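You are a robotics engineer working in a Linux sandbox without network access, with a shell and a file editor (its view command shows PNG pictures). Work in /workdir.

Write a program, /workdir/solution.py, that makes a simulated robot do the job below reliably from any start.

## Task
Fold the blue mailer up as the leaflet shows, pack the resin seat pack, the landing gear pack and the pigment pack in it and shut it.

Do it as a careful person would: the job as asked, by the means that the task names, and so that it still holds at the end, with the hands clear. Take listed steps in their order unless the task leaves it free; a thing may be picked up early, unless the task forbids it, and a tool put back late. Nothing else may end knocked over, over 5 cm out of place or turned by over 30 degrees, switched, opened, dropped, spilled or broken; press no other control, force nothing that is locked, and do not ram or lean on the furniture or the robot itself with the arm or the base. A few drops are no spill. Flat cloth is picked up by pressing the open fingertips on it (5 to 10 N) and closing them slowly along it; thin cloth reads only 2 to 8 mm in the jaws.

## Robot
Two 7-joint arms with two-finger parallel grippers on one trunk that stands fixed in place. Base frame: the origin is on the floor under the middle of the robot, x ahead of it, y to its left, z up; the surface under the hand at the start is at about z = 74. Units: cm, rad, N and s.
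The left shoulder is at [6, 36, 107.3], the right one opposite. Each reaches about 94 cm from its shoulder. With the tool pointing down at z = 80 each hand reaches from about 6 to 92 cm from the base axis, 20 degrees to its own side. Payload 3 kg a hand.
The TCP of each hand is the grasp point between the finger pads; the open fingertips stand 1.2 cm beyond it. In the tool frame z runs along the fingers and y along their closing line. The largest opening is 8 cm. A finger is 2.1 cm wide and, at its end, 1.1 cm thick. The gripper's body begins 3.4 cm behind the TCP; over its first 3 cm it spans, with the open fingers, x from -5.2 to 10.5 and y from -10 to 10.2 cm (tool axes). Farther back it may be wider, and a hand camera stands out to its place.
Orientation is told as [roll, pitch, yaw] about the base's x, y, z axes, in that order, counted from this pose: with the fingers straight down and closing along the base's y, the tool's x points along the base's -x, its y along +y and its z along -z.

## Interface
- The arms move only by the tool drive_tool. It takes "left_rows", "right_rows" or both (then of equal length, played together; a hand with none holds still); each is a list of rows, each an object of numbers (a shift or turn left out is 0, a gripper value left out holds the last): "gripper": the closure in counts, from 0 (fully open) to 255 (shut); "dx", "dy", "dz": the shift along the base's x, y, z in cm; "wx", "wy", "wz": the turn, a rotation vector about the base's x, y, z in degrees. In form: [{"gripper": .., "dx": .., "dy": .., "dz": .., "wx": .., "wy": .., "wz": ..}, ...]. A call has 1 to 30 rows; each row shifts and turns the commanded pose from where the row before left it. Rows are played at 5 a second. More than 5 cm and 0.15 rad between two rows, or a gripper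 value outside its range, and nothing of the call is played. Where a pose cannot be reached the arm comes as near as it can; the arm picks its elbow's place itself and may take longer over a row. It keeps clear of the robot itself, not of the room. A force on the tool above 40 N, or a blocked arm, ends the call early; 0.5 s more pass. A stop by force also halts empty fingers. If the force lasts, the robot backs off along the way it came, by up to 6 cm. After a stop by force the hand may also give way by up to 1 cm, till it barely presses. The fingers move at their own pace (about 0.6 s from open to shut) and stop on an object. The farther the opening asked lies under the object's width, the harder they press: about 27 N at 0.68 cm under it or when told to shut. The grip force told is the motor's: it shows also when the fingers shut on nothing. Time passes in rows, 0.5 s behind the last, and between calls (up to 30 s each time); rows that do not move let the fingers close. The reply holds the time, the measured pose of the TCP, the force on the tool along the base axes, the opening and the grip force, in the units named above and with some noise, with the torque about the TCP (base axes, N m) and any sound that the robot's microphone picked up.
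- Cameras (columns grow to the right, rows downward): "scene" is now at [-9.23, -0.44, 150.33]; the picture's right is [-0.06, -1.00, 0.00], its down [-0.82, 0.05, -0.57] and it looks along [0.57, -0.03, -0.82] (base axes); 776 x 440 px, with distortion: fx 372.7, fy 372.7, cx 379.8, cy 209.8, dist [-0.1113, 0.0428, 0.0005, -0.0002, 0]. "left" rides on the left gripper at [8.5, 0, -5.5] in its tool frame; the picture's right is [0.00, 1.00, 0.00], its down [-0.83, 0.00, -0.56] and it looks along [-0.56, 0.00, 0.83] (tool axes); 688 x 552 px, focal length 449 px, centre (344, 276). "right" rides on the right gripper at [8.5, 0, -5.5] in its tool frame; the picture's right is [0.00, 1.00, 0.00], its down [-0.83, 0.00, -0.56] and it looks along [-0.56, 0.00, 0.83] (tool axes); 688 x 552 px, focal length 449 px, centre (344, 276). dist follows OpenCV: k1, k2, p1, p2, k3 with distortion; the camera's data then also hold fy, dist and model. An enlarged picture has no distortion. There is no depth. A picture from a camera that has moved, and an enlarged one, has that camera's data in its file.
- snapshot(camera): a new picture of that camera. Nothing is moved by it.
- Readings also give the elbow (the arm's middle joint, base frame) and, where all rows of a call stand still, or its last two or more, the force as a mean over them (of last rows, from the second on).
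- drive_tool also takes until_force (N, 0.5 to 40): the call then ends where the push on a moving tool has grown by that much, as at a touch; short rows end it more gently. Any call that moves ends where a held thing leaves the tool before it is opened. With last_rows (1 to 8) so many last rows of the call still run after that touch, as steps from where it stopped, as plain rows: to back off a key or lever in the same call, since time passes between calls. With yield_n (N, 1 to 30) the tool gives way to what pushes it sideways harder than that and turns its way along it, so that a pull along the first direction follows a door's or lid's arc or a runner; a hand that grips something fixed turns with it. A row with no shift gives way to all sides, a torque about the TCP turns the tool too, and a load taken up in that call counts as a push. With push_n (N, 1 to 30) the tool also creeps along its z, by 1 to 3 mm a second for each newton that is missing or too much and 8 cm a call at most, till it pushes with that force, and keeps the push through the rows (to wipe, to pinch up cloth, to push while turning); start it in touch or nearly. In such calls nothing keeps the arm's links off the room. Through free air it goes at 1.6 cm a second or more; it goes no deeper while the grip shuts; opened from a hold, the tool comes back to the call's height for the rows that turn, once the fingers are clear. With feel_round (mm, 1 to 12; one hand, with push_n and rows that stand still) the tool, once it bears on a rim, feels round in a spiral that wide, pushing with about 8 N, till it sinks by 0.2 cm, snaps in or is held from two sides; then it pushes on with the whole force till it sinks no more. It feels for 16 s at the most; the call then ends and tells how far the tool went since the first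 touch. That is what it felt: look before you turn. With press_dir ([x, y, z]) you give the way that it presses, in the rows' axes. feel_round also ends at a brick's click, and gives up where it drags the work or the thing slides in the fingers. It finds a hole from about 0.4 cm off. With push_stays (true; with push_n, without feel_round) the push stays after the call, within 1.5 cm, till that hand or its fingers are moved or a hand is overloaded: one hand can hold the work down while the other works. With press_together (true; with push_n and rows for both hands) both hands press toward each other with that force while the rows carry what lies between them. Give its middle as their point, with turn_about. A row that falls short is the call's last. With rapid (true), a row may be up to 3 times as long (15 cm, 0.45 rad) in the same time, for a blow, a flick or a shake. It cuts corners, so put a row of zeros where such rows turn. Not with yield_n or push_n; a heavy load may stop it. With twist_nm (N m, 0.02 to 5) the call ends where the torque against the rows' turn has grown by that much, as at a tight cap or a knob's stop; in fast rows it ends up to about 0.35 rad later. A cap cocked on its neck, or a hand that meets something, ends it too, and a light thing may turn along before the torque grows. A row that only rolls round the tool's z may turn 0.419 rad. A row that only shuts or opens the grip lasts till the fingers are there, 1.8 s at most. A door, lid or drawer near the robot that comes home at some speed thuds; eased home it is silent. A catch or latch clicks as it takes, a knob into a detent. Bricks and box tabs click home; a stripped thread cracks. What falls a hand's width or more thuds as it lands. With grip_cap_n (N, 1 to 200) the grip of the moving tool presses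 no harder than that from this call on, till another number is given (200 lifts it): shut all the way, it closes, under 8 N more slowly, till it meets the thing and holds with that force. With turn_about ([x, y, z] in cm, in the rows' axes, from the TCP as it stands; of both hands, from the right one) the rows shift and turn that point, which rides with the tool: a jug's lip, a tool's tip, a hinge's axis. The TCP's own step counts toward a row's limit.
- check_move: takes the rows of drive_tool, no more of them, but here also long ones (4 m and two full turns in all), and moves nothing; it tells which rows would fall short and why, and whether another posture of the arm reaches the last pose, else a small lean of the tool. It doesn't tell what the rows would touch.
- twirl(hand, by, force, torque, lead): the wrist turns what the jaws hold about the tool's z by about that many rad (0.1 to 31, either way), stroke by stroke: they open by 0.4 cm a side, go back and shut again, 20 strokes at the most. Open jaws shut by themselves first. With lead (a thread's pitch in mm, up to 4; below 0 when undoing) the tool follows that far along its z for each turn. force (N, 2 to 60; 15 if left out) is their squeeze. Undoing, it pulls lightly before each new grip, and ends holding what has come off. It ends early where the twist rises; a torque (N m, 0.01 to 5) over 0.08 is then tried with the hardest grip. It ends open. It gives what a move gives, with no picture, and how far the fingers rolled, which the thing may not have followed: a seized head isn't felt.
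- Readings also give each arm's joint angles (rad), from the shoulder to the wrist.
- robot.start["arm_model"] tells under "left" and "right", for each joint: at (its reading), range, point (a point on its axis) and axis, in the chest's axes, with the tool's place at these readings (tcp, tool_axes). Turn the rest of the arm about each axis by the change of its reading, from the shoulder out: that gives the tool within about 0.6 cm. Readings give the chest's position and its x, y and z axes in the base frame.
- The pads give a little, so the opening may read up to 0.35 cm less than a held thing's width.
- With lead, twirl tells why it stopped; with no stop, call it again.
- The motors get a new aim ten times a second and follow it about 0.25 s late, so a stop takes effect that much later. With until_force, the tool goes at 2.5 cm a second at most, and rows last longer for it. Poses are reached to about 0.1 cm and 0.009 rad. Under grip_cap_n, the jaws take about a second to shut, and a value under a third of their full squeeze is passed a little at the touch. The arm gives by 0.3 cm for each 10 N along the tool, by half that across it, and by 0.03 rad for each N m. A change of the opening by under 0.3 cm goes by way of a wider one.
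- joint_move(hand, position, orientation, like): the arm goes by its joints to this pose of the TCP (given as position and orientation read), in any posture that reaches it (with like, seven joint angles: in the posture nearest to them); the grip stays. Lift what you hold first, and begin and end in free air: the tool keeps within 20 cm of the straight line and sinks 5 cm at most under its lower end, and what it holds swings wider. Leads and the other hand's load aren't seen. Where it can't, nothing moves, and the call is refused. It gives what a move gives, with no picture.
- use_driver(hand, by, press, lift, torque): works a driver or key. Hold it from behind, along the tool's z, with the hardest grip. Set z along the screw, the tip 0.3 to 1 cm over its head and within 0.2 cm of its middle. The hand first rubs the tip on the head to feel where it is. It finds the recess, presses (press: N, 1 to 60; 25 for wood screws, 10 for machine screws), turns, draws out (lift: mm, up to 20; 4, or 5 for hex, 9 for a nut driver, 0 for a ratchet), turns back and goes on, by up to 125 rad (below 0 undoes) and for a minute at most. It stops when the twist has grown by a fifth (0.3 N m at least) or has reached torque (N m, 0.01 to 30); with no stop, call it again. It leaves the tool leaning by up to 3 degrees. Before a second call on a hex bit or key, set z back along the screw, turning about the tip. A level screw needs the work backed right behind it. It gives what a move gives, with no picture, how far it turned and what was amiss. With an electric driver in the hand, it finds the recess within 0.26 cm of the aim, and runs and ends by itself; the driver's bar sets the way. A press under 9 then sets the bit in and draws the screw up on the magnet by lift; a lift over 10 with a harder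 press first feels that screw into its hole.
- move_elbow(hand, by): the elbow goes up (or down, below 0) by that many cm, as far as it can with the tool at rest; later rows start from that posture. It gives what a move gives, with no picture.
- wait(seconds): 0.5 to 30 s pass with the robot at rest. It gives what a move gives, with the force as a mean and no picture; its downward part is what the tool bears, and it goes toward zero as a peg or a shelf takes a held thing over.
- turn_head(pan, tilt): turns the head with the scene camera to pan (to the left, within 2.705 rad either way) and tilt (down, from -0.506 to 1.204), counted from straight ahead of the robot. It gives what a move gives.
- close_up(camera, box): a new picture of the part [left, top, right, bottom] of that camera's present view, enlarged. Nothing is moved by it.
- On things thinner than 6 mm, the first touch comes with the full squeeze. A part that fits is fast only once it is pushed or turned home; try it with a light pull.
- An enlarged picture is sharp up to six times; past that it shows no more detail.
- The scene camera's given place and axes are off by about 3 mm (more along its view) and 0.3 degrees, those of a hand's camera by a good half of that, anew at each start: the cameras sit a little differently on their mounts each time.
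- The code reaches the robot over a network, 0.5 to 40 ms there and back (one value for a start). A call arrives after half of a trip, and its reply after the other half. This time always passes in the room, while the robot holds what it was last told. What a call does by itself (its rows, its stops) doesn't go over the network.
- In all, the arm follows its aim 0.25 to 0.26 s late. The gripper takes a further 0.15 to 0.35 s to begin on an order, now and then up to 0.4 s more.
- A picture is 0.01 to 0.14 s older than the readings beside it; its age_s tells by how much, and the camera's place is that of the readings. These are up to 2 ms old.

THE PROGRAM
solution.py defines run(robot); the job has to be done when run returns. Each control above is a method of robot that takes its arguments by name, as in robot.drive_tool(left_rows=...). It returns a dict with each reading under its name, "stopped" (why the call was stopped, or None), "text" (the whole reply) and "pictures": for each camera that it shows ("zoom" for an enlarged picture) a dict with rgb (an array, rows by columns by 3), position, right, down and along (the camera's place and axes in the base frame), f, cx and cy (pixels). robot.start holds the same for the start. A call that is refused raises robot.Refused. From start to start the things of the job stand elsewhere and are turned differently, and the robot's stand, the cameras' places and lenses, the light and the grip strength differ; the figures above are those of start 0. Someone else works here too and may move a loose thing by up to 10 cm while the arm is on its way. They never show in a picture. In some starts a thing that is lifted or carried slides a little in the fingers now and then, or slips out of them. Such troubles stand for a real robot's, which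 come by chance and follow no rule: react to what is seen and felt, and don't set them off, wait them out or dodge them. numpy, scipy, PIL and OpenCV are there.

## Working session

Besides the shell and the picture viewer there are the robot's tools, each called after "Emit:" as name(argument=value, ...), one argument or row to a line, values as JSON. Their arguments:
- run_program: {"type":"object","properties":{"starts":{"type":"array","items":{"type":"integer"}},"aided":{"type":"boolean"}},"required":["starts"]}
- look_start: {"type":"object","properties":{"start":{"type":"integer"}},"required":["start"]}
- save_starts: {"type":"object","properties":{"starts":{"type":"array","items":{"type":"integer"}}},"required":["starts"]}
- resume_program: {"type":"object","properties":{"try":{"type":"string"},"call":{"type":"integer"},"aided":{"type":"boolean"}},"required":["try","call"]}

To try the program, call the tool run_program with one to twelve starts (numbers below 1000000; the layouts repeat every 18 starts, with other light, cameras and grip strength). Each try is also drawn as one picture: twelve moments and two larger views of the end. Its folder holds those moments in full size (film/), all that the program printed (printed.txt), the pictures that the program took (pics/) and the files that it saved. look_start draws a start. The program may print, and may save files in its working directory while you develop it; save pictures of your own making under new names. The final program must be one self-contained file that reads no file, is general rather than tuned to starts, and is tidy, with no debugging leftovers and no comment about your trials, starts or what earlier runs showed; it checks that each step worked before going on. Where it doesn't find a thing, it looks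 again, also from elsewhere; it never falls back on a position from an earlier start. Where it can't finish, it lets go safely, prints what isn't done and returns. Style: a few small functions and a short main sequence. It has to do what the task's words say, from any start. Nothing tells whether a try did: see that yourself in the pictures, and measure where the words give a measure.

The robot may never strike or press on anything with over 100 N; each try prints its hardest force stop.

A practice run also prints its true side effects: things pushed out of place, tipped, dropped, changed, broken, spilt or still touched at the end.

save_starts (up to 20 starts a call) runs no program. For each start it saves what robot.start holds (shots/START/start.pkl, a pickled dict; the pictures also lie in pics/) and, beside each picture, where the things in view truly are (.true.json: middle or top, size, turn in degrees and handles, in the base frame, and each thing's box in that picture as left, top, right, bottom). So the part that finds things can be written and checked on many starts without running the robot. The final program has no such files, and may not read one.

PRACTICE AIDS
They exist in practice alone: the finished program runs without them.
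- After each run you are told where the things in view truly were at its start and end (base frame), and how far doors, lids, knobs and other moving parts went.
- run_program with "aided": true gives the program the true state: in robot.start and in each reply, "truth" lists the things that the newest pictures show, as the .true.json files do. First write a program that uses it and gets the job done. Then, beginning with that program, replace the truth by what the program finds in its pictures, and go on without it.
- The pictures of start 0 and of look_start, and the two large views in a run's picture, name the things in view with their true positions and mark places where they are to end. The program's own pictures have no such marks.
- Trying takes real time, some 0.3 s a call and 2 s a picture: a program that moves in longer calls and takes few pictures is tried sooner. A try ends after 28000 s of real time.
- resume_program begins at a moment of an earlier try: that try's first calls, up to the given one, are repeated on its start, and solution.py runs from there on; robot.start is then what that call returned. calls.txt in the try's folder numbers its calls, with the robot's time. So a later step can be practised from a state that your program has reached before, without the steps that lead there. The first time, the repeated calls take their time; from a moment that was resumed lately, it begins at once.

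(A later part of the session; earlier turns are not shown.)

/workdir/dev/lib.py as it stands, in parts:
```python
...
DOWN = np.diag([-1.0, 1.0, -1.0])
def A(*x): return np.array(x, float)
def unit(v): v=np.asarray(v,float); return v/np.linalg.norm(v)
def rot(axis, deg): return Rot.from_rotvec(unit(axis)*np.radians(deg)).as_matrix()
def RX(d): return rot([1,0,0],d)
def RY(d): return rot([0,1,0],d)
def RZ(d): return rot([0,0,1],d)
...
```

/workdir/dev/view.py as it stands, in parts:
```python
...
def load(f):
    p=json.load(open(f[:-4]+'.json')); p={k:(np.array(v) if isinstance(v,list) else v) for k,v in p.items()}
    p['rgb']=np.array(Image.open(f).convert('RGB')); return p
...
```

```bash
cd /workdir; d=$(ls -d runs/* | tail -1); cat $d/log.txt
```

```text
6 120 100.7 [49.0, 16.8, 74.1] -83.0 0 FL [-3.3  1.3 20.5] FR [-1.5  0.4  0.6] pL [-3.18 -7.96  4.27]
8 140 121.3 [49.1, 16.8, 74.1] -83.0 0 FL [-2.   0.9 19. ] FR [-1.8 -0.7  1.7] pL [-1.9  -8.02  3.33]
10 70 64.4 [49.1, 16.8, 74.1] -82.0 0 FL [-1.1  0.3 19.3] FR [-0.  -0.2  0.6] pL [-6.7  -7.97  4.41]
12 140 122.7 [49.1, 16.8, 74.1] -82.0 0 FL [-1.2  1.2 19.4] FR [-3.4 -1.1  1. ] pL [-1.77 -7.96  3.3 ]
14 155 137.3 [49.2, 16.8, 74.1] -82.0 0 FL [-0.1  0.7 18.6] FR [-5.5 -0.9  6. ] pL [-1.17 -7.89  2.56]
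16 70 74.3 [49.2, 16.8, 74.1] -82.0 0 FL [-1.2 -0.  19. ] FR [ 1.1 -0.4 -0.2] pL [-6.8  -7.99  4.33]
18 155 136.0 [49.2, 16.8, 74.1] -82.0 0 FL [-0.5  0.2 19.4] FR [-4.4 -0.6  5.7] pL [-1.27 -7.95  2.56]
20 165 140.2 [49.2, 16.8, 74.1] -82.0 0 FL [-2.   1.1 21.5] FR [-6.5 -4.7 10.3] pL [-1.01 -7.94  2.37]
```

```bash
cd /workdir
cat > dev/geo.py <<'EOF'
import numpy as np, cv2
from scipy.spatial import ConvexHull
from lib import A,RX,RY,RZ,rot,unit,DOWN,frame
def mir(p): return [(x,-y) for x,y in p]
def sym(p): return p+mir(p)[::-1]
EAR=[(5.4,9.45),(5.4,13.7),(5.8,14.1),(9.1,14.1),(10.6,11.6),(10.72,9.45)]
WING=[(11.2,8.7),(11.25,9.2),(11.65,10.2),(12.2,11.0),(13.1,11.9),(14.2,12.8),(15.3,13.55),(18.4,13.55),(20.1,8.7)]
PAN={'base':(None,None,None,sym([(-5.15,9.8),(5.15,9.8)])),
 'front':('base',A(-5.15,0,.15),A(0,1,0),sym([(-10.95,9.5),(-5.15,9.5)])),
 'back':('base',A(5.15,0,.15),A(0,-1,0),sym([(5.15,9.5),(10.95,9.5)])),
 'lid':('back',A(10.95,0,.15),A(0,-1,0),sym([(10.95,8.75),(20.85,8.75)])),
 'flap':('lid',A(20.85,0,.15),A(0,-1,0),sym([(20.85,8.3),(24,8.3),(25.3,7.7),(26,6.2)]))}
for s,n in ((1,'L'),(-1,'R')):
    m=lambda p:[(x,s*y) for x,y in p]; ax=A(s,0,0)
    PAN['fear'+n]=('front',A(0,s*9.45,.15),ax,m([(-x,y) for x,y in EAR]))
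    PAN['bear'+n]=('back',A(0,s*9.45,.15),ax,m(EAR))
    PAN['wing'+n]=('lid',A(0,s*8.7,.15),ax,m(WING))
    PAN['outer'+n]=('base',A(0,s*9.8,.15),ax,m([(-5.3,9.8),(5.3,9.8),(5.3,15.65),(-5.3,15.65)]))
    PAN['top'+n]=('outer'+n,A(0,s*15.65,.15),ax,m([(-4.85,15.65),(4.85,15.65),(4.85,16.35),(-4.85,16.35)]))
    PAN['inner'+n]=('top'+n,A(0,s*16.35,.15),ax,m([(-4.85,16.35),(4.85,16.35),(4.55,21.8),(.9,21.8),(.8,22.1),(-.8,22.1),(-.9,21.8),(-4.55,21.8)]))
def sample(poly,h=.45):
    p=np.array(poly,np.float32); out=[]
    for a,b in zip(p,np.roll(p,-1,0)):
        n=int(np.linalg.norm(b-a)/.3)+1; out+=[a+(b-a)*k/n for k in range(n)]
    for x in np.arange(p[:,0].min(),p[:,0].max(),h*1.5):
        for y in np.arange(p[:,1].min(),p[:,1].max(),h*1.5):
            if cv2.pointPolygonTest(p,(float(x),float(y)),False)>0: out.append((x,y))
    o=np.array(out,float); return np.c_[o,np.full(len(o),.15)]
PTS={k:sample(v[3]) for k,v in PAN.items()}
def xf(name,ang):
    par,piv,ax,_=PAN[name]
    if par is None: return np.eye(3),np.zeros(3)
    R,t=xf(par,ang); r=rot(ax,ang.get(name,0)); return R@r,R@(piv-r@piv)+t
def on(name,ang,x,y,z=0.0):
    R,t=xf(name,ang); return R@A(x,y,z)+t
def cloud(ang):
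    out={}
    for k in PAN: R,t=xf(k,ang); out[k]=PTS[k]@R.T+t
    return out
def box(x,y,z): return np.array([(a,b,c) for a in x for b in y for c in z],float)
def ring(r,z,c=(0,0)): return np.array([(c[0]+r*np.cos(a),c[1]+r*np.sin(a),z) for a in np.arange(12)*np.pi/6])
_cam=box((-1.4,1.4),(-1.4,1.4),(-1.4,1.4))@RY(-34).T+A(9.0,0,-6.4)
FIX={'body':np.vstack([box((-1.9,1.9),(-9.6,9.7),(-3.4,)),box((-2.1,2.1),(-10.1,10.3),(-4.4,)),box((-2.1,2.1),(-9.5,9.5),(-11,)),ring(3.2,-9.3),ring(3.2,-10.5)]),
 'block':box((-5.2,-2.7),(-2.2,2.2),(-8.1,-4.4)),'cam':_cam,
 'stalk':np.vstack([box((2.8,),(-.5,.5),(-9.8,-8.8)),box((8.3,),(-.5,.5),(-7.9,-6.9))]),
 'link7':np.vstack([ring(4.5,-10.6),ring(4.5,-17),ring(2.3,-10.6,(4.6,4.6)),ring(2.3,-13.5,(4.6,4.6))]),
 'link6':np.vstack([ring(4.8,-16),ring(4.8,-29)])}
class Part:
    def __init__(s,v):
        h=ConvexHull(v); s.v=v[h.vertices]; s.eq=np.unique(h.equations.round(5),axis=0); s.tri=v[h.simplices]
        e={tuple(sorted((a,b))) for t in h.simplices for a,b in zip(t,np.roll(t,1))}
        s.pts=np.vstack([np.linspace(v[a],v[b],int(np.linalg.norm(v[a]-v[b])/1.0)+2) for a,b in e])
        s.pts=np.unique((s.pts/.25).round()*.25,axis=0) if len(s.pts)>200 else s.pts
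    def d(s,P): return (P@s.eq[:,:3].T+s.eq[:,3]).max(1)
FIXP={k:Part(v) for k,v in FIX.items()}
_F={}
def parts(w):
    w=round(w,1)
    if w not in _F:
        f=np.vstack([box((-.87,.87),(0,1.1),(1.2,)),box((-1.05,1.05),(0,2.55),(-3.4,-2.2))])+A(0,w/2,0)
        _F[w]=dict(FIXP,fp=Part(f),fm=Part(f*A(1,-1,1)))
    return _F[w]
def clear(p,R,w,cl,skip=()):
    """{(part,panel):distance}"""
    out={}
    for k,P in cl.items():
        Q=(P-p)@R
        for n,part in parts(w).items():
            if (n,k) in skip or (n in('fp','fm') and ('f',k) in skip): continue
            out[n,k]=part.d(Q).min()-.15
    for n,part in parts(w).items():
        if n in('fp','fm') and ('f','table') in skip or ('all','table') in skip: continue
        out[n,'table']=(part.v@R[2]+p[2]).min()
    return out
def hh(h1,h2):
    out={}
    for a,b in ((h1,h2),(h2,h1)):
        for n,pa in parts(a[2]).items():
            Q=(pa.pts@a[1].T+a[0]-b[0])@b[1]
            for m,pb in parts(b[2]).items():
                k=(n,m) if a is h1 else (m,n); out[k]=min(out.get(k,99),pb.d(Q).min())
    return out
def worst(d,n=3): return ' '.join('%s/%s %.1f'%(k[0],k[1],v) for k,v in sorted(d.items(),key=lambda x:x[1])[:n])
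def draw(ang,hands,az=200,el=30,size=420,scale=9,c=A(0,0,6)):
    f=-A(np.cos(np.radians(az))*np.cos(np.radians(el)),np.sin(np.radians(az))*np.cos(np.radians(el)),np.sin(np.radians(el)))
    r=unit(np.cross(f,[0,0,1])); d=np.cross(f,r); V=np.array([r,d,f])
    im=np.full((size,size,3),225,np.uint8); zb=np.full((size,size),1e9); yy,xx=np.mgrid[:size,:size]
    def face(P,col,edge=False):
        Q=(P-c)@V.T; uv=Q[:,:2]*scale+size/2
        n=np.cross(Q[1]-Q[0],Q[-1]-Q[0]); 
        if np.linalg.norm(n)<1e-9: return
        n=unit(n)
        if abs(n[2])<.01: return
        m=np.zeros((size,size),np.uint8); cv2.fillPoly(m,[uv.round().astype(np.int32)],1)
        if edge: cv2.polylines(m,[uv.round().astype(np.int32)],True,2)
        ii=np.nonzero(m); z=Q[0,2]-(n[0]*((ii[1]-size/2)/scale-Q[0,0])+n[1]*((ii[0]-size/2)/scale-Q[0,1]))/n[2]
        z=np.clip(z,Q[:,2].min(),Q[:,2].max()); k=z<zb[ii]; jj=(ii[0][k],ii[1][k]); zb[jj]=z[k]
        im[jj]=np.where((m[jj]==2)[:,None],0,np.array(col)*(.55+.45*abs(n@unit([.3,.5,.8]))))
    for k in PAN:
        R,t=xf(k,ang); face(np.c_[PAN[k][3],np.full(len(PAN[k][3]),.15)]@R.T+t,(80,140,240),True)
    for i,(p,R,w) in enumerate(hands):
        for n,pa in parts(w).items():
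            for t in pa.tri: face(t@R.T+p,(90,90,90) if n in('cam','block','stalk','fp','fm') else [(255,220,200),(200,255,210)][i])
    return im
def hand(az,tilt,spin):
    """tool axes: body leans by tilt toward azimuth az; spin: where the camera lies, about the vertical before leaning"""
    return rot([-np.sin(np.radians(az)),np.cos(np.radians(az)),0],tilt)@RZ(spin+180)@DOWN
EOF
python3 - <<'EOF'
import sys; sys.path[:0]=['dev']
from geo import *
from PIL import Image
ims=[]
for th,tilt in ((125,25),(140,10),(150,0),(160,0),(170,0)):
    ang={'front':th}
    R=hand(180,tilt,180); p=on('front',ang,-9.9,-8)-R@A(-.9*(tilt>20)+.9*(tilt<=20),0,1.2)
    H=(A(6.1,5.9,1.8),RY(25)@DOWN,7.0)
    print(th,worst(clear(p,R,0,cloud(ang))),'|',worst(hh((p,R,0),H)))
    ims.append(draw(ang,[(p,R,0),H],az=250,el=15,size=330,scale=8))
Image.fromarray(np.hstack(ims)).save('pics/s.png')
EOF
```

```text
125 fp/front 0.1 fm/front 0.1 fm/fearR 0.2 | body/cam 3.1 body/stalk 3.7 block/body 5.6
140 fp/front -0.5 fm/front -0.5 fm/fearR 0.1 | body/cam 2.2 block/body 3.0 body/stalk 3.2
150 fp/front -0.5 fm/front -0.5 fm/fearR 0.1 | block/body 1.7 body/cam 2.3 body/stalk 3.2
160 fp/front -0.4 fm/front -0.4 fm/fearR 0.1 | block/body 1.6 body/cam 2.2 body/stalk 3.1
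170 fp/front -0.2 fm/front -0.2 fm/fearR 0.2 | block/body 1.6 body/cam 2.3 body/body 3.3
```

View /workdir/pics/s.png

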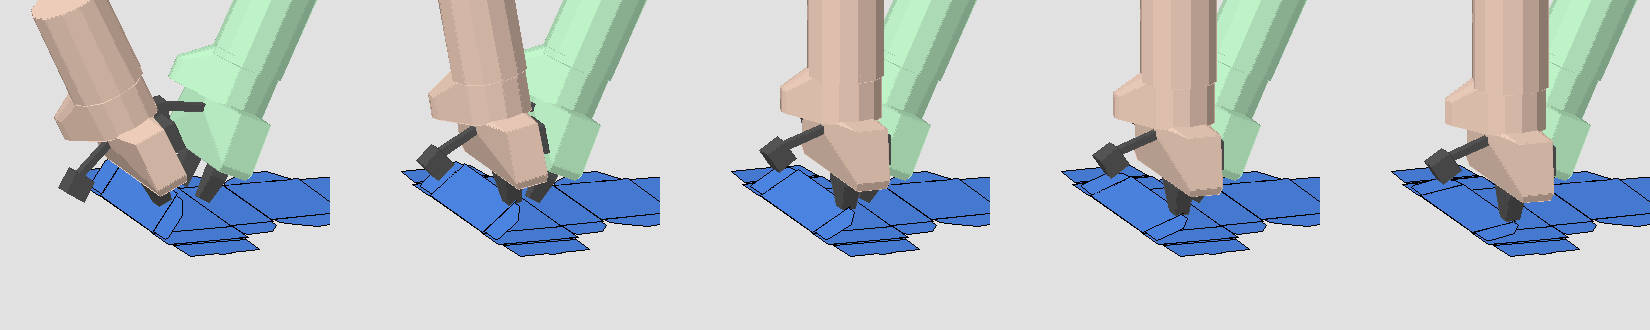

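```bash
cd /workdir; ls; ls dev runs; cat dev/lib.py; cat dev/mk.sh
```

```text
__pycache__
dev
pics
runs
sheet.py
shots
solution.py
start0
dev:
e1.py
e2.py
e3.py
e4.py
e5.py
e6.py
e7.py
geo.py
kin.py
lib.py
mk.sh
view.py

runs:
002_start0
003_start13
004_start13
005_start13
006_start13
007_start13
008_start13
009_start13
010_start13
011_start13
012_start13
013_start13
014_start13
import numpy as np, cv2, time, pickle
from scipy.spatial.transform import Rotation as Rot
np.set_printoptions(precision=2, suppress=True, linewidth=160)
DOWN = np.diag([-1.0, 1.0, -1.0])
def A(*x): return np.array(x, float)
def unit(v): v=np.asarray(v,float); return v/np.linalg.norm(v)
def rot(axis, deg): return Rot.from_rotvec(unit(axis)*np.radians(deg)).as_matrix()
def RX(d): return rot([1,0,0],d)
def RY(d): return rot([0,1,0],d)
def RZ(d): return rot([0,0,1],d)
def frame(z, y):
    z=unit(z); y=np.asarray(y,float); y=unit(y-z*(y@z)); return np.column_stack([np.cross(y,z),y,z])
class Bot:
    def __init__(s, robot):
        s.r=robot; s.last=robot.start; s.n=0
        s.cmd={h:s.pose(h) for h in ('left','right')}
        s.truth={}
        s.note(robot.start)
    def note(s, r):
        if 'left_position' in r: s.last=r
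        for t in r.get('truth') or []: s.truth[t['name']]=t
        return r
    def call(s,name,**k):
        s.n+=1
        return s.note(getattr(s.r,name)(**k))
    def pose(s,h):
        return np.array(s.last[h+'_position'],float), Rot.from_euler('xyz',s.last[h+'_orientation']).as_matrix()@DOWN
    def force(s,h): return np.array(s.last[h+'_force'],float)
    def rows(s, paths, grip={}, step=3.0, turn=0.14):
        """paths: hand -> list of (p,R); equal lengths"""
        out={h:[] for h in paths}; cur={h:s.cmd[h] for h in paths}
        for k in range(len(next(iter(paths.values())))):
            d={h:(np.asarray(paths[h][k][0])-cur[h][0], Rot.from_matrix(paths[h][k][1]@cur[h][1].T).as_rotvec()) for h in paths}
            n=int(max(1,np.ceil(max(max(np.linalg.norm(a)/step,np.linalg.norm(b)/turn) for a,b in d.values()))))
            for h,(a,b) in d.items():
                for i in range(n):
                    row=dict(zip(('dx','dy','dz','wx','wy','wz'),map(float,[*(a/n),*np.degrees(b/n)])))
                    if h in grip: row['gripper']=grip[h]
                    out[h].append(row)
                cur[h]=(np.asarray(paths[h][k][0],float),paths[h][k][1])
        return out,cur
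    def go(s, grip={}, step=3.0, turn=0.14, opts={}, **paths):
        paths={h:(p if isinstance(p,list) else [p]) for h,p in paths.items()}
        out,cur=s.rows(paths,grip,step,turn)
        n=len(next(iter(out.values())))
        for i in range(0,n,30):
            r=s.call('drive_tool',**{h+'_rows':out[h][i:i+30] for h in out},**opts)
            if r['stopped']:
                print('  [%d] stopped:'%s.n,r['stopped'])
                for h in paths: s.cmd[h]=s.pose(h)
                return r
        s.cmd.update(cur)
        for h in paths:
            p,R=s.pose(h); e=np.linalg.norm(p-cur[h][0]); a=np.linalg.norm(Rot.from_matrix(R@cur[h][1].T).as_rotvec())
            if 'push_n' in opts: s.cmd[h]=(p,cur[h][1])
            elif e>1.5 or a>.1: raise RuntimeError('call %d %s short by %.1f cm %.2f rad %s'%(s.n,h,e,a,s.last[h+'_joint angles']))
        return r
    def angles(s):
        return {k.replace('blue mailer ',''):round(t['now']) for k,t in s.truth.items() if 'now' in t}
#!/bin/bash
cd /workdir; cat "$@" > solution.py; python3 -m py_compile solution.py
```

```bash
cd /workdir; cat dev/geo.py; cat dev/e5.py; cat dev/e7.py; cat dev/kin.py; cat dev/view.py; cat sheet.py
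```

```text
import numpy as np, cv2
from scipy.spatial import ConvexHull
from lib import A,RX,RY,RZ,rot,unit,DOWN,frame
def mir(p): return [(x,-y) for x,y in p]
def sym(p): return p+mir(p)[::-1]
EAR=[(5.4,9.45),(5.4,13.7),(5.8,14.1),(9.1,14.1),(10.6,11.6),(10.72,9.45)]
WING=[(11.2,8.7),(11.25,9.2),(11.65,10.2),(12.2,11.0),(13.1,11.9),(14.2,12.8),(15.3,13.55),(18.4,13.55),(20.1,8.7)]
PAN={'base':(None,None,None,sym([(-5.15,9.8),(5.15,9.8)])),
 'front':('base',A(-5.15,0,.15),A(0,1,0),sym([(-10.95,9.5),(-5.15,9.5)])),
 'back':('base',A(5.15,0,.15),A(0,-1,0),sym([(5.15,9.5),(10.95,9.5)])),
 'lid':('back',A(10.95,0,.15),A(0,-1,0),sym([(10.95,8.75),(20.85,8.75)])),
 'flap':('lid',A(20.85,0,.15),A(0,-1,0),sym([(20.85,8.3),(24,8.3),(25.3,7.7),(26,6.2)]))}
for s,n in ((1,'L'),(-1,'R')):
    m=lambda p:[(x,s*y) for x,y in p]; ax=A(s,0,0)
    PAN['fear'+n]=('front',A(0,s*9.45,.15),ax,m([(-x,y) for x,y in EAR]))
    PAN['bear'+n]=('back',A(0,s*9.45,.15),ax,m(EAR))
    PAN['wing'+n]=('lid',A(0,s*8.7,.15),ax,m(WING))
    PAN['outer'+n]=('base',A(0,s*9.8,.15),ax,m([(-5.3,9.8),(5.3,9.8),(5.3,15.65),(-5.3,15.65)]))
    PAN['top'+n]=('outer'+n,A(0,s*15.65,.15),ax,m([(-4.85,15.65),(4.85,15.65),(4.85,16.35),(-4.85,16.35)]))
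    PAN['inner'+n]=('top'+n,A(0,s*16.35,.15),ax,m([(-4.85,16.35),(4.85,16.35),(4.55,21.8),(.9,21.8),(.8,22.1),(-.8,22.1),(-.9,21.8),(-4.55,21.8)]))
def sample(poly,h=.45):
    p=np.array(poly,np.float32); out=[]
    for a,b in zip(p,np.roll(p,-1,0)):
        n=int(np.linalg.norm(b-a)/.3)+1; out+=[a+(b-a)*k/n for k in range(n)]
    for x in np.arange(p[:,0].min(),p[:,0].max(),h*1.5):
        for y in np.arange(p[:,1].min(),p[:,1].max(),h*1.5):
            if cv2.pointPolygonTest(p,(float(x),float(y)),False)>0: out.append((x,y))
    o=np.array(out,float); return np.c_[o,np.full(len(o),.15)]
PTS={k:sample(v[3]) for k,v in PAN.items()}
def xf(name,ang):
    par,piv,ax,_=PAN[name]
    if par is None: return np.eye(3),np.zeros(3)
    R,t=xf(par,ang); r=rot(ax,ang.get(name,0)); return R@r,R@(piv-r@piv)+t
def on(name,ang,x,y,z=0.0):
    R,t=xf(name,ang); return R@A(x,y,z)+t
def cloud(ang):
    out={}
    for k in PAN: R,t=xf(k,ang); out[k]=PTS[k]@R.T+t
    return out
def box(x,y,z): return np.array([(a,b,c) for a in x for b in y for c in z],float)
def ring(r,z,c=(0,0)): return np.array([(c[0]+r*np.cos(a),c[1]+r*np.sin(a),z) for a in np.arange(12)*np.pi/6])
_cam=box((-1.4,1.4),(-1.4,1.4),(-1.4,1.4))@RY(-34).T+A(9.0,0,-6.4)
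FIX={'body':np.vstack([box((-1.9,1.9),(-9.6,9.7),(-3.4,)),box((-2.1,2.1),(-10.1,10.3),(-4.4,)),box((-2.1,2.1),(-9.5,9.5),(-11,)),ring(3.2,-9.3),ring(3.2,-10.5)]),
 'block':box((-5.2,-2.7),(-2.2,2.2),(-8.1,-4.4)),'cam':_cam,
 'stalk':np.vstack([box((2.8,),(-.5,.5),(-9.8,-8.8)),box((8.3,),(-.5,.5),(-7.9,-6.9))]),
 'link7':np.vstack([ring(4.5,-10.6),ring(4.5,-17),ring(2.3,-10.6,(4.6,4.6)),ring(2.3,-13.5,(4.6,4.6))]),
 'link6':np.vstack([ring(4.8,-16),ring(4.8,-29)])}
class Part:
    def __init__(s,v):
        h=ConvexHull(v); s.v=v[h.vertices]; s.eq=np.unique(h.equations.round(5),axis=0); s.tri=v[h.simplices]
        e={tuple(sorted((a,b))) for t in h.simplices for a,b in zip(t,np.roll(t,1))}
        s.pts=np.vstack([np.linspace(v[a],v[b],int(np.linalg.norm(v[a]-v[b])/1.0)+2) for a,b in e])
        s.pts=np.unique((s.pts/.25).round()*.25,axis=0) if len(s.pts)>200 else s.pts
    def d(s,P): return (P@s.eq[:,:3].T+s.eq[:,3]).max(1)
FIXP={k:Part(v) for k,v in FIX.items()}
_F={}
def parts(w):
    w=round(w,1)
    if w not in _F:
        f=np.vstack([box((-.87,.87),(0,1.1),(1.2,)),box((-1.05,1.05),(0,2.55),(-3.4,-2.2))])+A(0,w/2,0)
        _F[w]=dict(FIXP,fp=Part(f),fm=Part(f*A(1,-1,1)))
    return _F[w]
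def clear(p,R,w,cl,skip=()):
    """{(part,panel):distance}"""
    out={}
    for k,P in cl.items():
        Q=(P-p)@R
        for n,part in parts(w).items():
            if (n,k) in skip or (n in('fp','fm') and ('f',k) in skip): continue
            out[n,k]=part.d(Q).min()-.15
    for n,part in parts(w).items():
        if n in('fp','fm') and ('f','table') in skip or ('all','table') in skip: continue
        out[n,'table']=(part.v@R[2]+p[2]).min()
    return out
def hh(h1,h2):
    out={}
    for a,b in ((h1,h2),(h2,h1)):
        for n,pa in parts(a[2]).items():
            Q=(pa.pts@a[1].T+a[0]-b[0])@b[1]
            for m,pb in parts(b[2]).items():
                k=(n,m) if a is h1 else (m,n); out[k]=min(out.get(k,99),pb.d(Q).min())
    return out
def worst(d,n=3): return ' '.join('%s/%s %.1f'%(k[0],k[1],v) for k,v in sorted(d.items(),key=lambda x:x[1])[:n])
def draw(ang,hands,az=200,el=30,size=420,scale=9,c=A(0,0,6)):
    f=-A(np.cos(np.radians(az))*np.cos(np.radians(el)),np.sin(np.radians(az))*np.cos(np.radians(el)),np.sin(np.radians(el)))
    r=unit(np.cross(f,[0,0,1])); d=np.cross(f,r); V=np.array([r,d,f])
    im=np.full((size,size,3),225,np.uint8); zb=np.full((size,size),1e9); yy,xx=np.mgrid[:size,:size]
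    def face(P,col,edge=False):
        Q=(P-c)@V.T; uv=Q[:,:2]*scale+size/2
        n=np.cross(Q[1]-Q[0],Q[-1]-Q[0]); 
        if np.linalg.norm(n)<1e-9: return
        n=unit(n)
        if abs(n[2])<.01: return
        m=np.zeros((size,size),np.uint8); cv2.fillPoly(m,[uv.round().astype(np.int32)],1)
        if edge: cv2.polylines(m,[uv.round().astype(np.int32)],True,2)
        ii=np.nonzero(m); z=Q[0,2]-(n[0]*((ii[1]-size/2)/scale-Q[0,0])+n[1]*((ii[0]-size/2)/scale-Q[0,1]))/n[2]
        z=np.clip(z,Q[:,2].min(),Q[:,2].max()); k=z<zb[ii]; jj=(ii[0][k],ii[1][k]); zb[jj]=z[k]
        im[jj]=np.where((m[jj]==2)[:,None],0,np.array(col)*(.55+.45*abs(n@unit([.3,.5,.8]))))
    for k in PAN:
        R,t=xf(k,ang); face(np.c_[PAN[k][3],np.full(len(PAN[k][3]),.15)]@R.T+t,(80,140,240),True)
    for i,(p,R,w) in enumerate(hands):
        for n,pa in parts(w).items():
            for t in pa.tri: face(t@R.T+p,(90,90,90) if n in('cam','block','stalk','fp','fm') else [(255,220,200),(200,255,210)][i])
    return im
def hand(az,tilt,spin):
    """tool axes: body leans by tilt toward azimuth az; spin: where the camera lies, about the vertical before leaning"""
    return rot([-np.sin(np.radians(az)),np.cos(np.radians(az)),0],tilt)@RZ(spin+180)@DOWN
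def run(robot):
    b=Bot(robot); f=open('log.txt','w')
    def locate():
        m=b.truth['blue mailer']; c=A(*m['centre']); c[2]=74; return c,RZ(m['yaw']+90)
    c,M=locate()
    def W(x,y,z,R): return (c+M@A(x,y,z),M@R)
    TIP=A(-.9,0,1.2)
    def show(tag):
        r=b.call('snapshot',camera='left'); m=b.truth['blue mailer']
        print(b.n,tag,b.truth['blue mailer front wall']['now'],m['centre'],m['yaw'],m['tilt'],'FL',(M.T@b.force('left')).round(1),'FR',(M.T@b.force('right')).round(1),'pL',M.T@(b.pose('right')[0]-c+b.pose('right')[1]@TIP),file=f,flush=True)
    RR=DOWN
    b.go(left=W(27.5,0,10,RR),right=W(-12,-22,20,DOWN),grip={'left':30,'right':255}); b.go(left=W(27.5,0,2.2,RR))
    b.go(left=W(27.5,0,.5,RR),step=.2,opts=dict(until_force=3))
    p,R=b.cmd['left']
    b.go(left=(p+M@A(-6.5,0,0),R),step=0.5,opts=dict(push_n=1.5,press_dir=[0,0,-1]))
    b.go(left=W(21,0,6,RR)); show('pushed')
    c,M=locate()
    RR=RY(25)@DOWN
    b.go(left=W(2,3.5,6,RR));b.go(left=W(2,3.5,2.5,RR))
    r=b.go(left=W(2,3.5,0.5,RR),step=0.3,opts=dict(until_force=10))
    r=b.call('drive_tool',left_rows=[{}]*3,push_n=28,press_dir=[0,0,-1],push_stays=True)
    RL=RY(-45)@DOWN
    def T(x,z,R=RL): return W(*(A(x,-8,z)-R@TIP),R)
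    b.go(right=T(-14,8)); b.go(right=T(-12,-.8)); b.go(right=T(-10.2,-.8),step=.3); show('under')
    def arc(th,r=4.8):
        t=np.radians(th); return T(-5.15-r*np.cos(t)-.15*np.sin(t),.15+r*np.sin(t)-.15*np.cos(t))
    last=-8
    for th in (0,10,20,30,45,60,45,30,20,45,60,75,90,75,60,45,30):
        b.go(right=[arc(a) for a in np.linspace(last,th,5)[1:]]+[arc(th)]*4,step=.6); show(th); last=th
    for k in range(2):
        b.call('wait',seconds=10); show('wait')
    for th in (60,90,105,120,105,90,75,60,45):
        b.go(right=[arc(a) for a in np.linspace(last,th,5)[1:]]+[arc(th)]*4,step=.6); show(th); last=th
    for k in range(2):
        b.call('wait',seconds=10); show('wait')
def run(robot):
    b=Bot(robot); f=open('log.txt','w')
    c,M=A(47.6,15.7,74),RZ(8)
    def W(x,y,z,R): return (c+M@A(x,y,z),M@R)
    TIP=A(-.9,0,1.2)
    def show(tag):
        r=b.call('snapshot',camera='left'); m=b.truth['blue mailer']
        print(b.n,tag,b.truth['blue mailer front wall']['now'],m['centre'],m['yaw'],m['tilt'],'FL',(M.T@b.force('left')).round(1),'FR',(M.T@b.force('right')).round(1),'pL',M.T@(b.pose('right')[0]-c+b.pose('right')[1]@TIP),file=f,flush=True)
    RR=RY(25)@DOWN
    b.go(left=W(2,3.5,3,RR));b.go(left=W(4.6,5,2.5,RR))
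    r=b.go(left=W(4.6,5,0.5,RR),step=0.3,opts=dict(until_force=10))
    r=b.call('drive_tool',left_rows=[{}]*3,push_n=20,press_dir=[0,0,-1],push_stays=True)
    def arc(th,r=4.5):
        t=np.radians(th); R=RY(np.interp(th,[100,170],[-45,-5]))@DOWN
        return W(*(A(-5.15-r*np.cos(t)-.15*np.sin(t),-8,.15+r*np.sin(t)-.15*np.cos(t))-R@TIP),R)
    last=60
    for th in (120,140,70,140,155,70,155,165,175,150,120,100,70,175,182,70):
        b.go(right=[arc(a) for a in np.linspace(last,th,int(abs(th-last)/8)+2)[1:]]+[arc(th)]*4,step=.8); show(th); last=th
    for k in range(2):
        b.call('wait',seconds=30); show('wait')
import numpy as np, pickle
from scipy.spatial.transform import Rotation as Rot
_S=pickle.load(open('/workdir/shots/0/start.pkl','rb'))
def skew(a): return np.array([[0,-a[2],a[1]],[a[2],0,-a[0]],[-a[1],a[0],0]])
class Arm:
    def __init__(s,hand,start=_S):
        m=start['arm_model'][hand]; o=np.array(start['chest position'])
        s.at=np.array(m['at']); s.lo,s.hi=np.array(m['range']).T
        s.pt=np.array(m['point'])+o; ax=np.array(m['axis']); s.ax=ax/np.linalg.norm(ax,axis=1)[:,None]
        s.tcp=np.array(m['tcp'])+o; s.R=np.array(m['tool_axes']).T
        s.K=[skew(a) for a in s.ax]; s.K2=[k@k for k in s.K]; s.hand=hand
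    def fk(s,q):
        R=np.eye(3); t=np.zeros(3); P=[];Z=[];T=[]
        for i in range(7):
            P.append(R@s.pt[i]+t); Z.append(R@s.ax[i]); d=q[i]-s.at[i]
            r=np.eye(3)+np.sin(d)*s.K[i]+(1-np.cos(d))*s.K2[i]
            t=R@(s.pt[i]-r@s.pt[i])+t; R=R@r; T.append((R,t))
        return R@s.tcp+t,R@s.R,np.array(P),np.array(Z)
    def ik(s,p,R,q,iters=60,center=0.15):
        q=np.array(q,float); mid=(s.lo+s.hi)/2; half=(s.hi-s.lo)/2
        for it in range(iters):
            p0,R0,P,Z=s.fk(q)
            e=np.r_[(p-p0)/20,Rot.from_matrix(R@R0.T).as_rotvec()]
            J=np.vstack([np.cross(Z,p0-P).T/20,Z.T])
            n=np.linalg.norm(e); e=e*min(1,.4/max(n,1e-9))
            Ji=J.T@np.linalg.inv(J@J.T+1e-3*np.eye(6))
            u=(q-mid)/half
            dq=Ji@e+(np.eye(7)-Ji@J)@(-center*u**5*(it<iters-8))
            q=np.clip(q+dq,s.lo,s.hi)
        p0,R0,_,_=s.fk(q)
        return q,np.linalg.norm(p-p0)+20*np.linalg.norm(Rot.from_matrix(R@R0.T).as_rotvec())
    def margin(s,q): return np.minimum(q-s.lo,s.hi-q)
    def best(s,p,R,n=6):
        rng=np.random.default_rng(0); out=[]
        for k in range(n):
            q,e=s.ik(p,R,s.at+(k>0)*rng.normal(0,1,7)*[.5,.3,.6,.2,1,.5,1.5])
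            out.append((e if e>.3 else -s.margin(q).min(),q))
        return min(out,key=lambda x:x[0])
import numpy as np, cv2, json
from PIL import Image
def load(f):
    p=json.load(open(f[:-4]+'.json')); p={k:(np.array(v) if isinstance(v,list) else v) for k,v in p.items()}
    p['rgb']=np.array(Image.open(f).convert('RGB')); return p
def project(p,P):
    d=np.asarray(P,float)-p['position']; z=d@p['along']; x=d@p['right']/z; y=d@p['down']/z
    if p.get('dist') is not None:
        k1,k2,p1,p2,k3=p['dist']; r=x*x+y*y; g=1+k1*r+k2*r*r+k3*r**3
        x,y=x*g+2*p1*x*y+p2*(r+2*x*x), y*g+p1*(r+2*y*y)+2*p2*x*y
    return np.stack([p['cx']+p['f']*x,p['cy']+p.get('fy',p['f'])*y],-1)
def rect(p,o,ex,ey,xr,yr,ppc,grid=True):
    xs=np.arange(xr[0],xr[1],1/ppc); ys=np.arange(yr[0],yr[1],1/ppc)
    P=np.asarray(o)+xs[None,:,None]*np.asarray(ex)+ys[:,None,None]*np.asarray(ey)
    uv=(project(p,P)-0.5).astype(np.float32)
    im=cv2.remap(p['rgb'],uv[...,0],uv[...,1],cv2.INTER_CUBIC)
    if grid:
        im=cv2.convertScaleAbs(im,alpha=1.4); ov=im.copy()
        for x in range(int(np.ceil(xr[0])),int(xr[1])+1):
            u=int(round((x-xr[0])*ppc)); cv2.line(ov,(u,0),(u,im.shape[0]),(255,255,0),1); cv2.putText(im,str(x),(u+2,12),0,0.4,(255,0,0),1);cv2.putText(ov,str(x),(u+2,12),0,0.4,(255,0,0),1)
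        for y in range(int(np.ceil(yr[0])),int(yr[1])+1):
            u=int(round((y-yr[0])*ppc)); cv2.line(ov,(0,u),(im.shape[1],u),(255,255,0),1); cv2.putText(im,str(y),(2,u-2),0,0.4,(255,0,0),1);cv2.putText(ov,str(y),(2,u-2),0,0.4,(255,0,0),1)
        im=cv2.addWeighted(im,.7,ov,.3,0)
    return im
import sys, numpy as np
from PIL import Image, ImageDraw
def sheet(files, out, cols=3, w=None, crop=None, labels=None):
    ims=[Image.open(f).convert('RGB') for f in files]
    if crop: ims=[i.crop(crop) for i in ims]
    if w: ims=[i.resize((w,int(i.height*w/i.width)),Image.LANCZOS) for i in ims]
    W=max(i.width for i in ims);H=max(i.height for i in ims)
    rows=(len(ims)+cols-1)//cols
    s=Image.new('RGB',(W*cols,H*rows))
    d=ImageDraw.Draw(s)
    for k,i in enumerate(ims):
        s.paste(i,((k%cols)*W,(k//cols)*H))
        d.text(((k%cols)*W+3,(k//cols)*H+3),labels[k] if labels else files[k].split('/')[-1],fill=(255,255,0))
    s.save(out)
if __name__=='__main__':
    sheet(sys.argv[4:],sys.argv[1],int(sys.argv[2]),int(sys.argv[3]) or None)
```

View /workdir/start0/pics/000_scene.png

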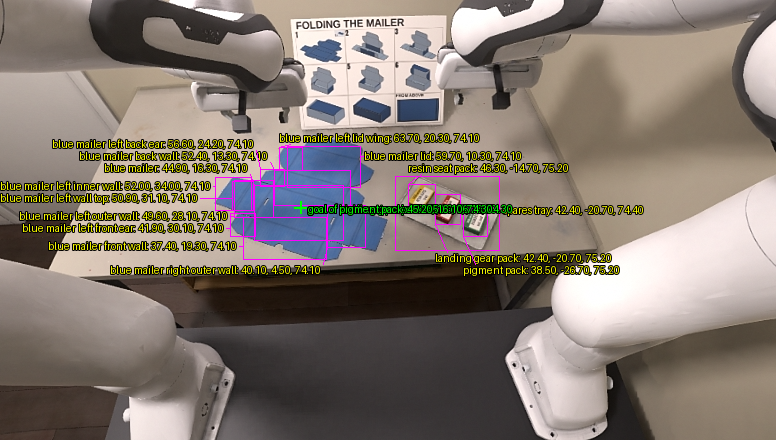

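```bash
cd /workdir; ls pics runs/002_start0 runs/002_start0/pics runs/003_start13/pics| head -100; cat shots/13/pics/*scene.true.json | python3 -c "
import json,sys
d=json.load(sys.stdin)
for t in (d if isinstance(d,list) else d.get('things',d)): print(t)
" | cut -c1-420
```

```text
pics:
all.png
leaf.png
s.png
s2.png

runs/002_start0:
calls.txt
film
film.png
pics
printed.txt
solution.py

runs/002_start0/pics:
000_left.json
000_left.png
000_right.json
000_right.png
000_scene.json
000_scene.png
001_zoom.json
001_zoom.png
002_zoom.json
002_zoom.png
003_zoom.json
003_zoom.png
004_zoom.json
004_zoom.png
005_zoom.json
005_zoom.png
006_zoom.json
006_zoom.png
007_zoom.json
007_zoom.png

runs/003_start13/pics:
000_left.json
000_left.png
000_right.json
000_right.png
000_scene.json
000_scene.png
003_left.json
003_left.png
005_left.json
005_left.png
008_left.json
008_left.png
010_left.json
010_left.png
012_left.json
012_left.png
016_right.json
016_right.png
019_right.json
019_right.png
020_scene.json
020_scene.png
{'name': 'blue mailer', 'centre': [53.3, 16.5, 74.1], 'size': [19.6, 10.3, 0.3], 'yaw': -83.0, 'tilt': 0, 'foot_top_z': [74.0, 74.3], 'box': [303, 199, 369, 230]}
{'name': 'resin seat pack', 'centre': [51.8, -32.4, 75.2], 'size': [6.6, 4.0, 1.6], 'yaw': 169.0, 'tilt': 0, 'foot_top_z': [74.4, 76.0], 'box': [488, 211, 503, 232]}
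{'name': 'blue mailer inside', 'top': [53.7, 16.5, 74.3], 'size': [15.2, 7.6], 'yaw': -83.0}
{'name': 'landing gear pack', 'centre': [52.7, -25.3, 75.2], 'size': [7.2, 3.6, 1.6], 'yaw': 172.0, 'tilt': 0, 'foot_top_z': [74.4, 76.0], 'box': [465, 206, 478, 230]}
{'name': 'pigment pack', 'centre': [53.7, -18.2, 75.2], 'size': [6.0, 4.2, 1.6], 'yaw': 175.0, 'tilt': 0, 'foot_top_z': [74.4, 76.0], 'box': [441, 205, 455, 224]}
{'name': 'spares tray', 'centre': [52.7, -25.3, 74.4], 'size': [13.0, 23.0, 0.8], 'yaw': 172.0, 'tilt': 0, 'foot_top_z': [74.0, 74.8], 'box': [432, 199, 510, 242]}
{'name': 'blue mailer left outer wall', 'centre': [51.7, 29.1, 74.1], 'moves': 'turns', 'axis': [0.99, 0.13, 0.0], 'pivot': [52.1, 26.2, 74.1], 'now': -0.0, 'shut_open': [90.0, 0.0], 'box': [284, 203, 305, 231]}
{'name': 'blue mailer front wall', 'centre': [45.4, 15.4, 74.1], 'moves': 'turns', 'axis': [-0.13, 0.99, 0.0], 'pivot': [48.2, 15.8, 74.1], 'now': 0.0, 'shut_open': [90.0, 0.0], 'box': [303, 224, 369, 245]}
{'name': 'blue mailer left front ear', 'centre': [44.0, 27.1, 74.1], 'handles': [[44.1, 28.8, 74.1]], 'moves': 'turns', 'axis': [0.99, 0.13, 0.0], 'pivot': [44.1, 24.8, 74.1], 'now': -0.0, 'shut_open': [90.0, 0.0], 'box': [287, 230, 304, 245]}
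{'name': 'blue mailer left wall top', 'centre': [51.3, 32.3, 74.1], 'moves': 'turns', 'axis': [0.99, 0.13, 0.0], 'pivot': [51.3, 32.0, 74.1], 'now': -0.0, 'shut_open': [90.0, 0.0], 'box': [282, 204, 287, 230]}
{'name': 'blue mailer left back ear', 'centre': [59.7, 29.1, 74.1], 'handles': [[59.1, 30.8, 74.1]], 'moves': 'turns', 'axis': [0.99, 0.13, 0.0], 'pivot': [60.2, 26.9, 74.1], 'now': 0.0, 'shut_open': [90.0, 0.0], 'box': [292, 190, 307, 204]}
{'name': 'blue mailer back wall', 'centre': [61.3, 17.5, 74.1], 'moves': 'turns', 'axis': [0.13, -0.99, 0.0], 'pivot': [58.4, 17.1, 74.1], 'now': -0.0, 'shut_open': [90.0, 0.0], 'box': [306, 186, 365, 203]}
{'name': 'blue mailer left inner wall', 'centre': [50.9, 35.5, 74.1], 'handles': [[50.6, 37.5, 74.1]], 'moves': 'turns', 'axis': [0.99, 0.13, 0.0], 'pivot': [51.2, 32.7, 74.1], 'now': -0.0, 'shut_open': [90.0, 0.0], 'box': [264, 205, 285, 230]}
{'name': 'blue mailer right inner wall', 'centre': [55.8, -2.5, 74.1], 'handles': [[56.1, -4.6, 74.1]], 'moves': 'turns', 'axis': [-0.99, -0.13, 0.0], 'pivot': [55.4, 0.3, 74.1], 'now': -0.0, 'shut_open': [90.0, 0.0], 'box': [387, 198, 408, 222]}
{'name': 'blue mailer right front ear', 'centre': [47.0, 3.8, 74.1], 'handles': [[47.6, 2.2, 74.1]], 'moves': 'turns', 'axis': [-0.99, -0.13, 0.0], 'pivot': [46.5, 6.0, 74.1], 'now': -0.0, 'shut_open': [90.0, 0.0], 'box': [367, 224, 384, 241]}
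{'name': 'blue mailer right outer wall', 'centre': [55.0, 3.8, 74.1], 'moves': 'turns', 'axis': [-0.99, -0.13, 0.0], 'pivot': [54.6, 6.7, 74.1], 'now': -0.0, 'shut_open': [90.0, 0.0], 'box': [366, 198, 388, 225]}
```

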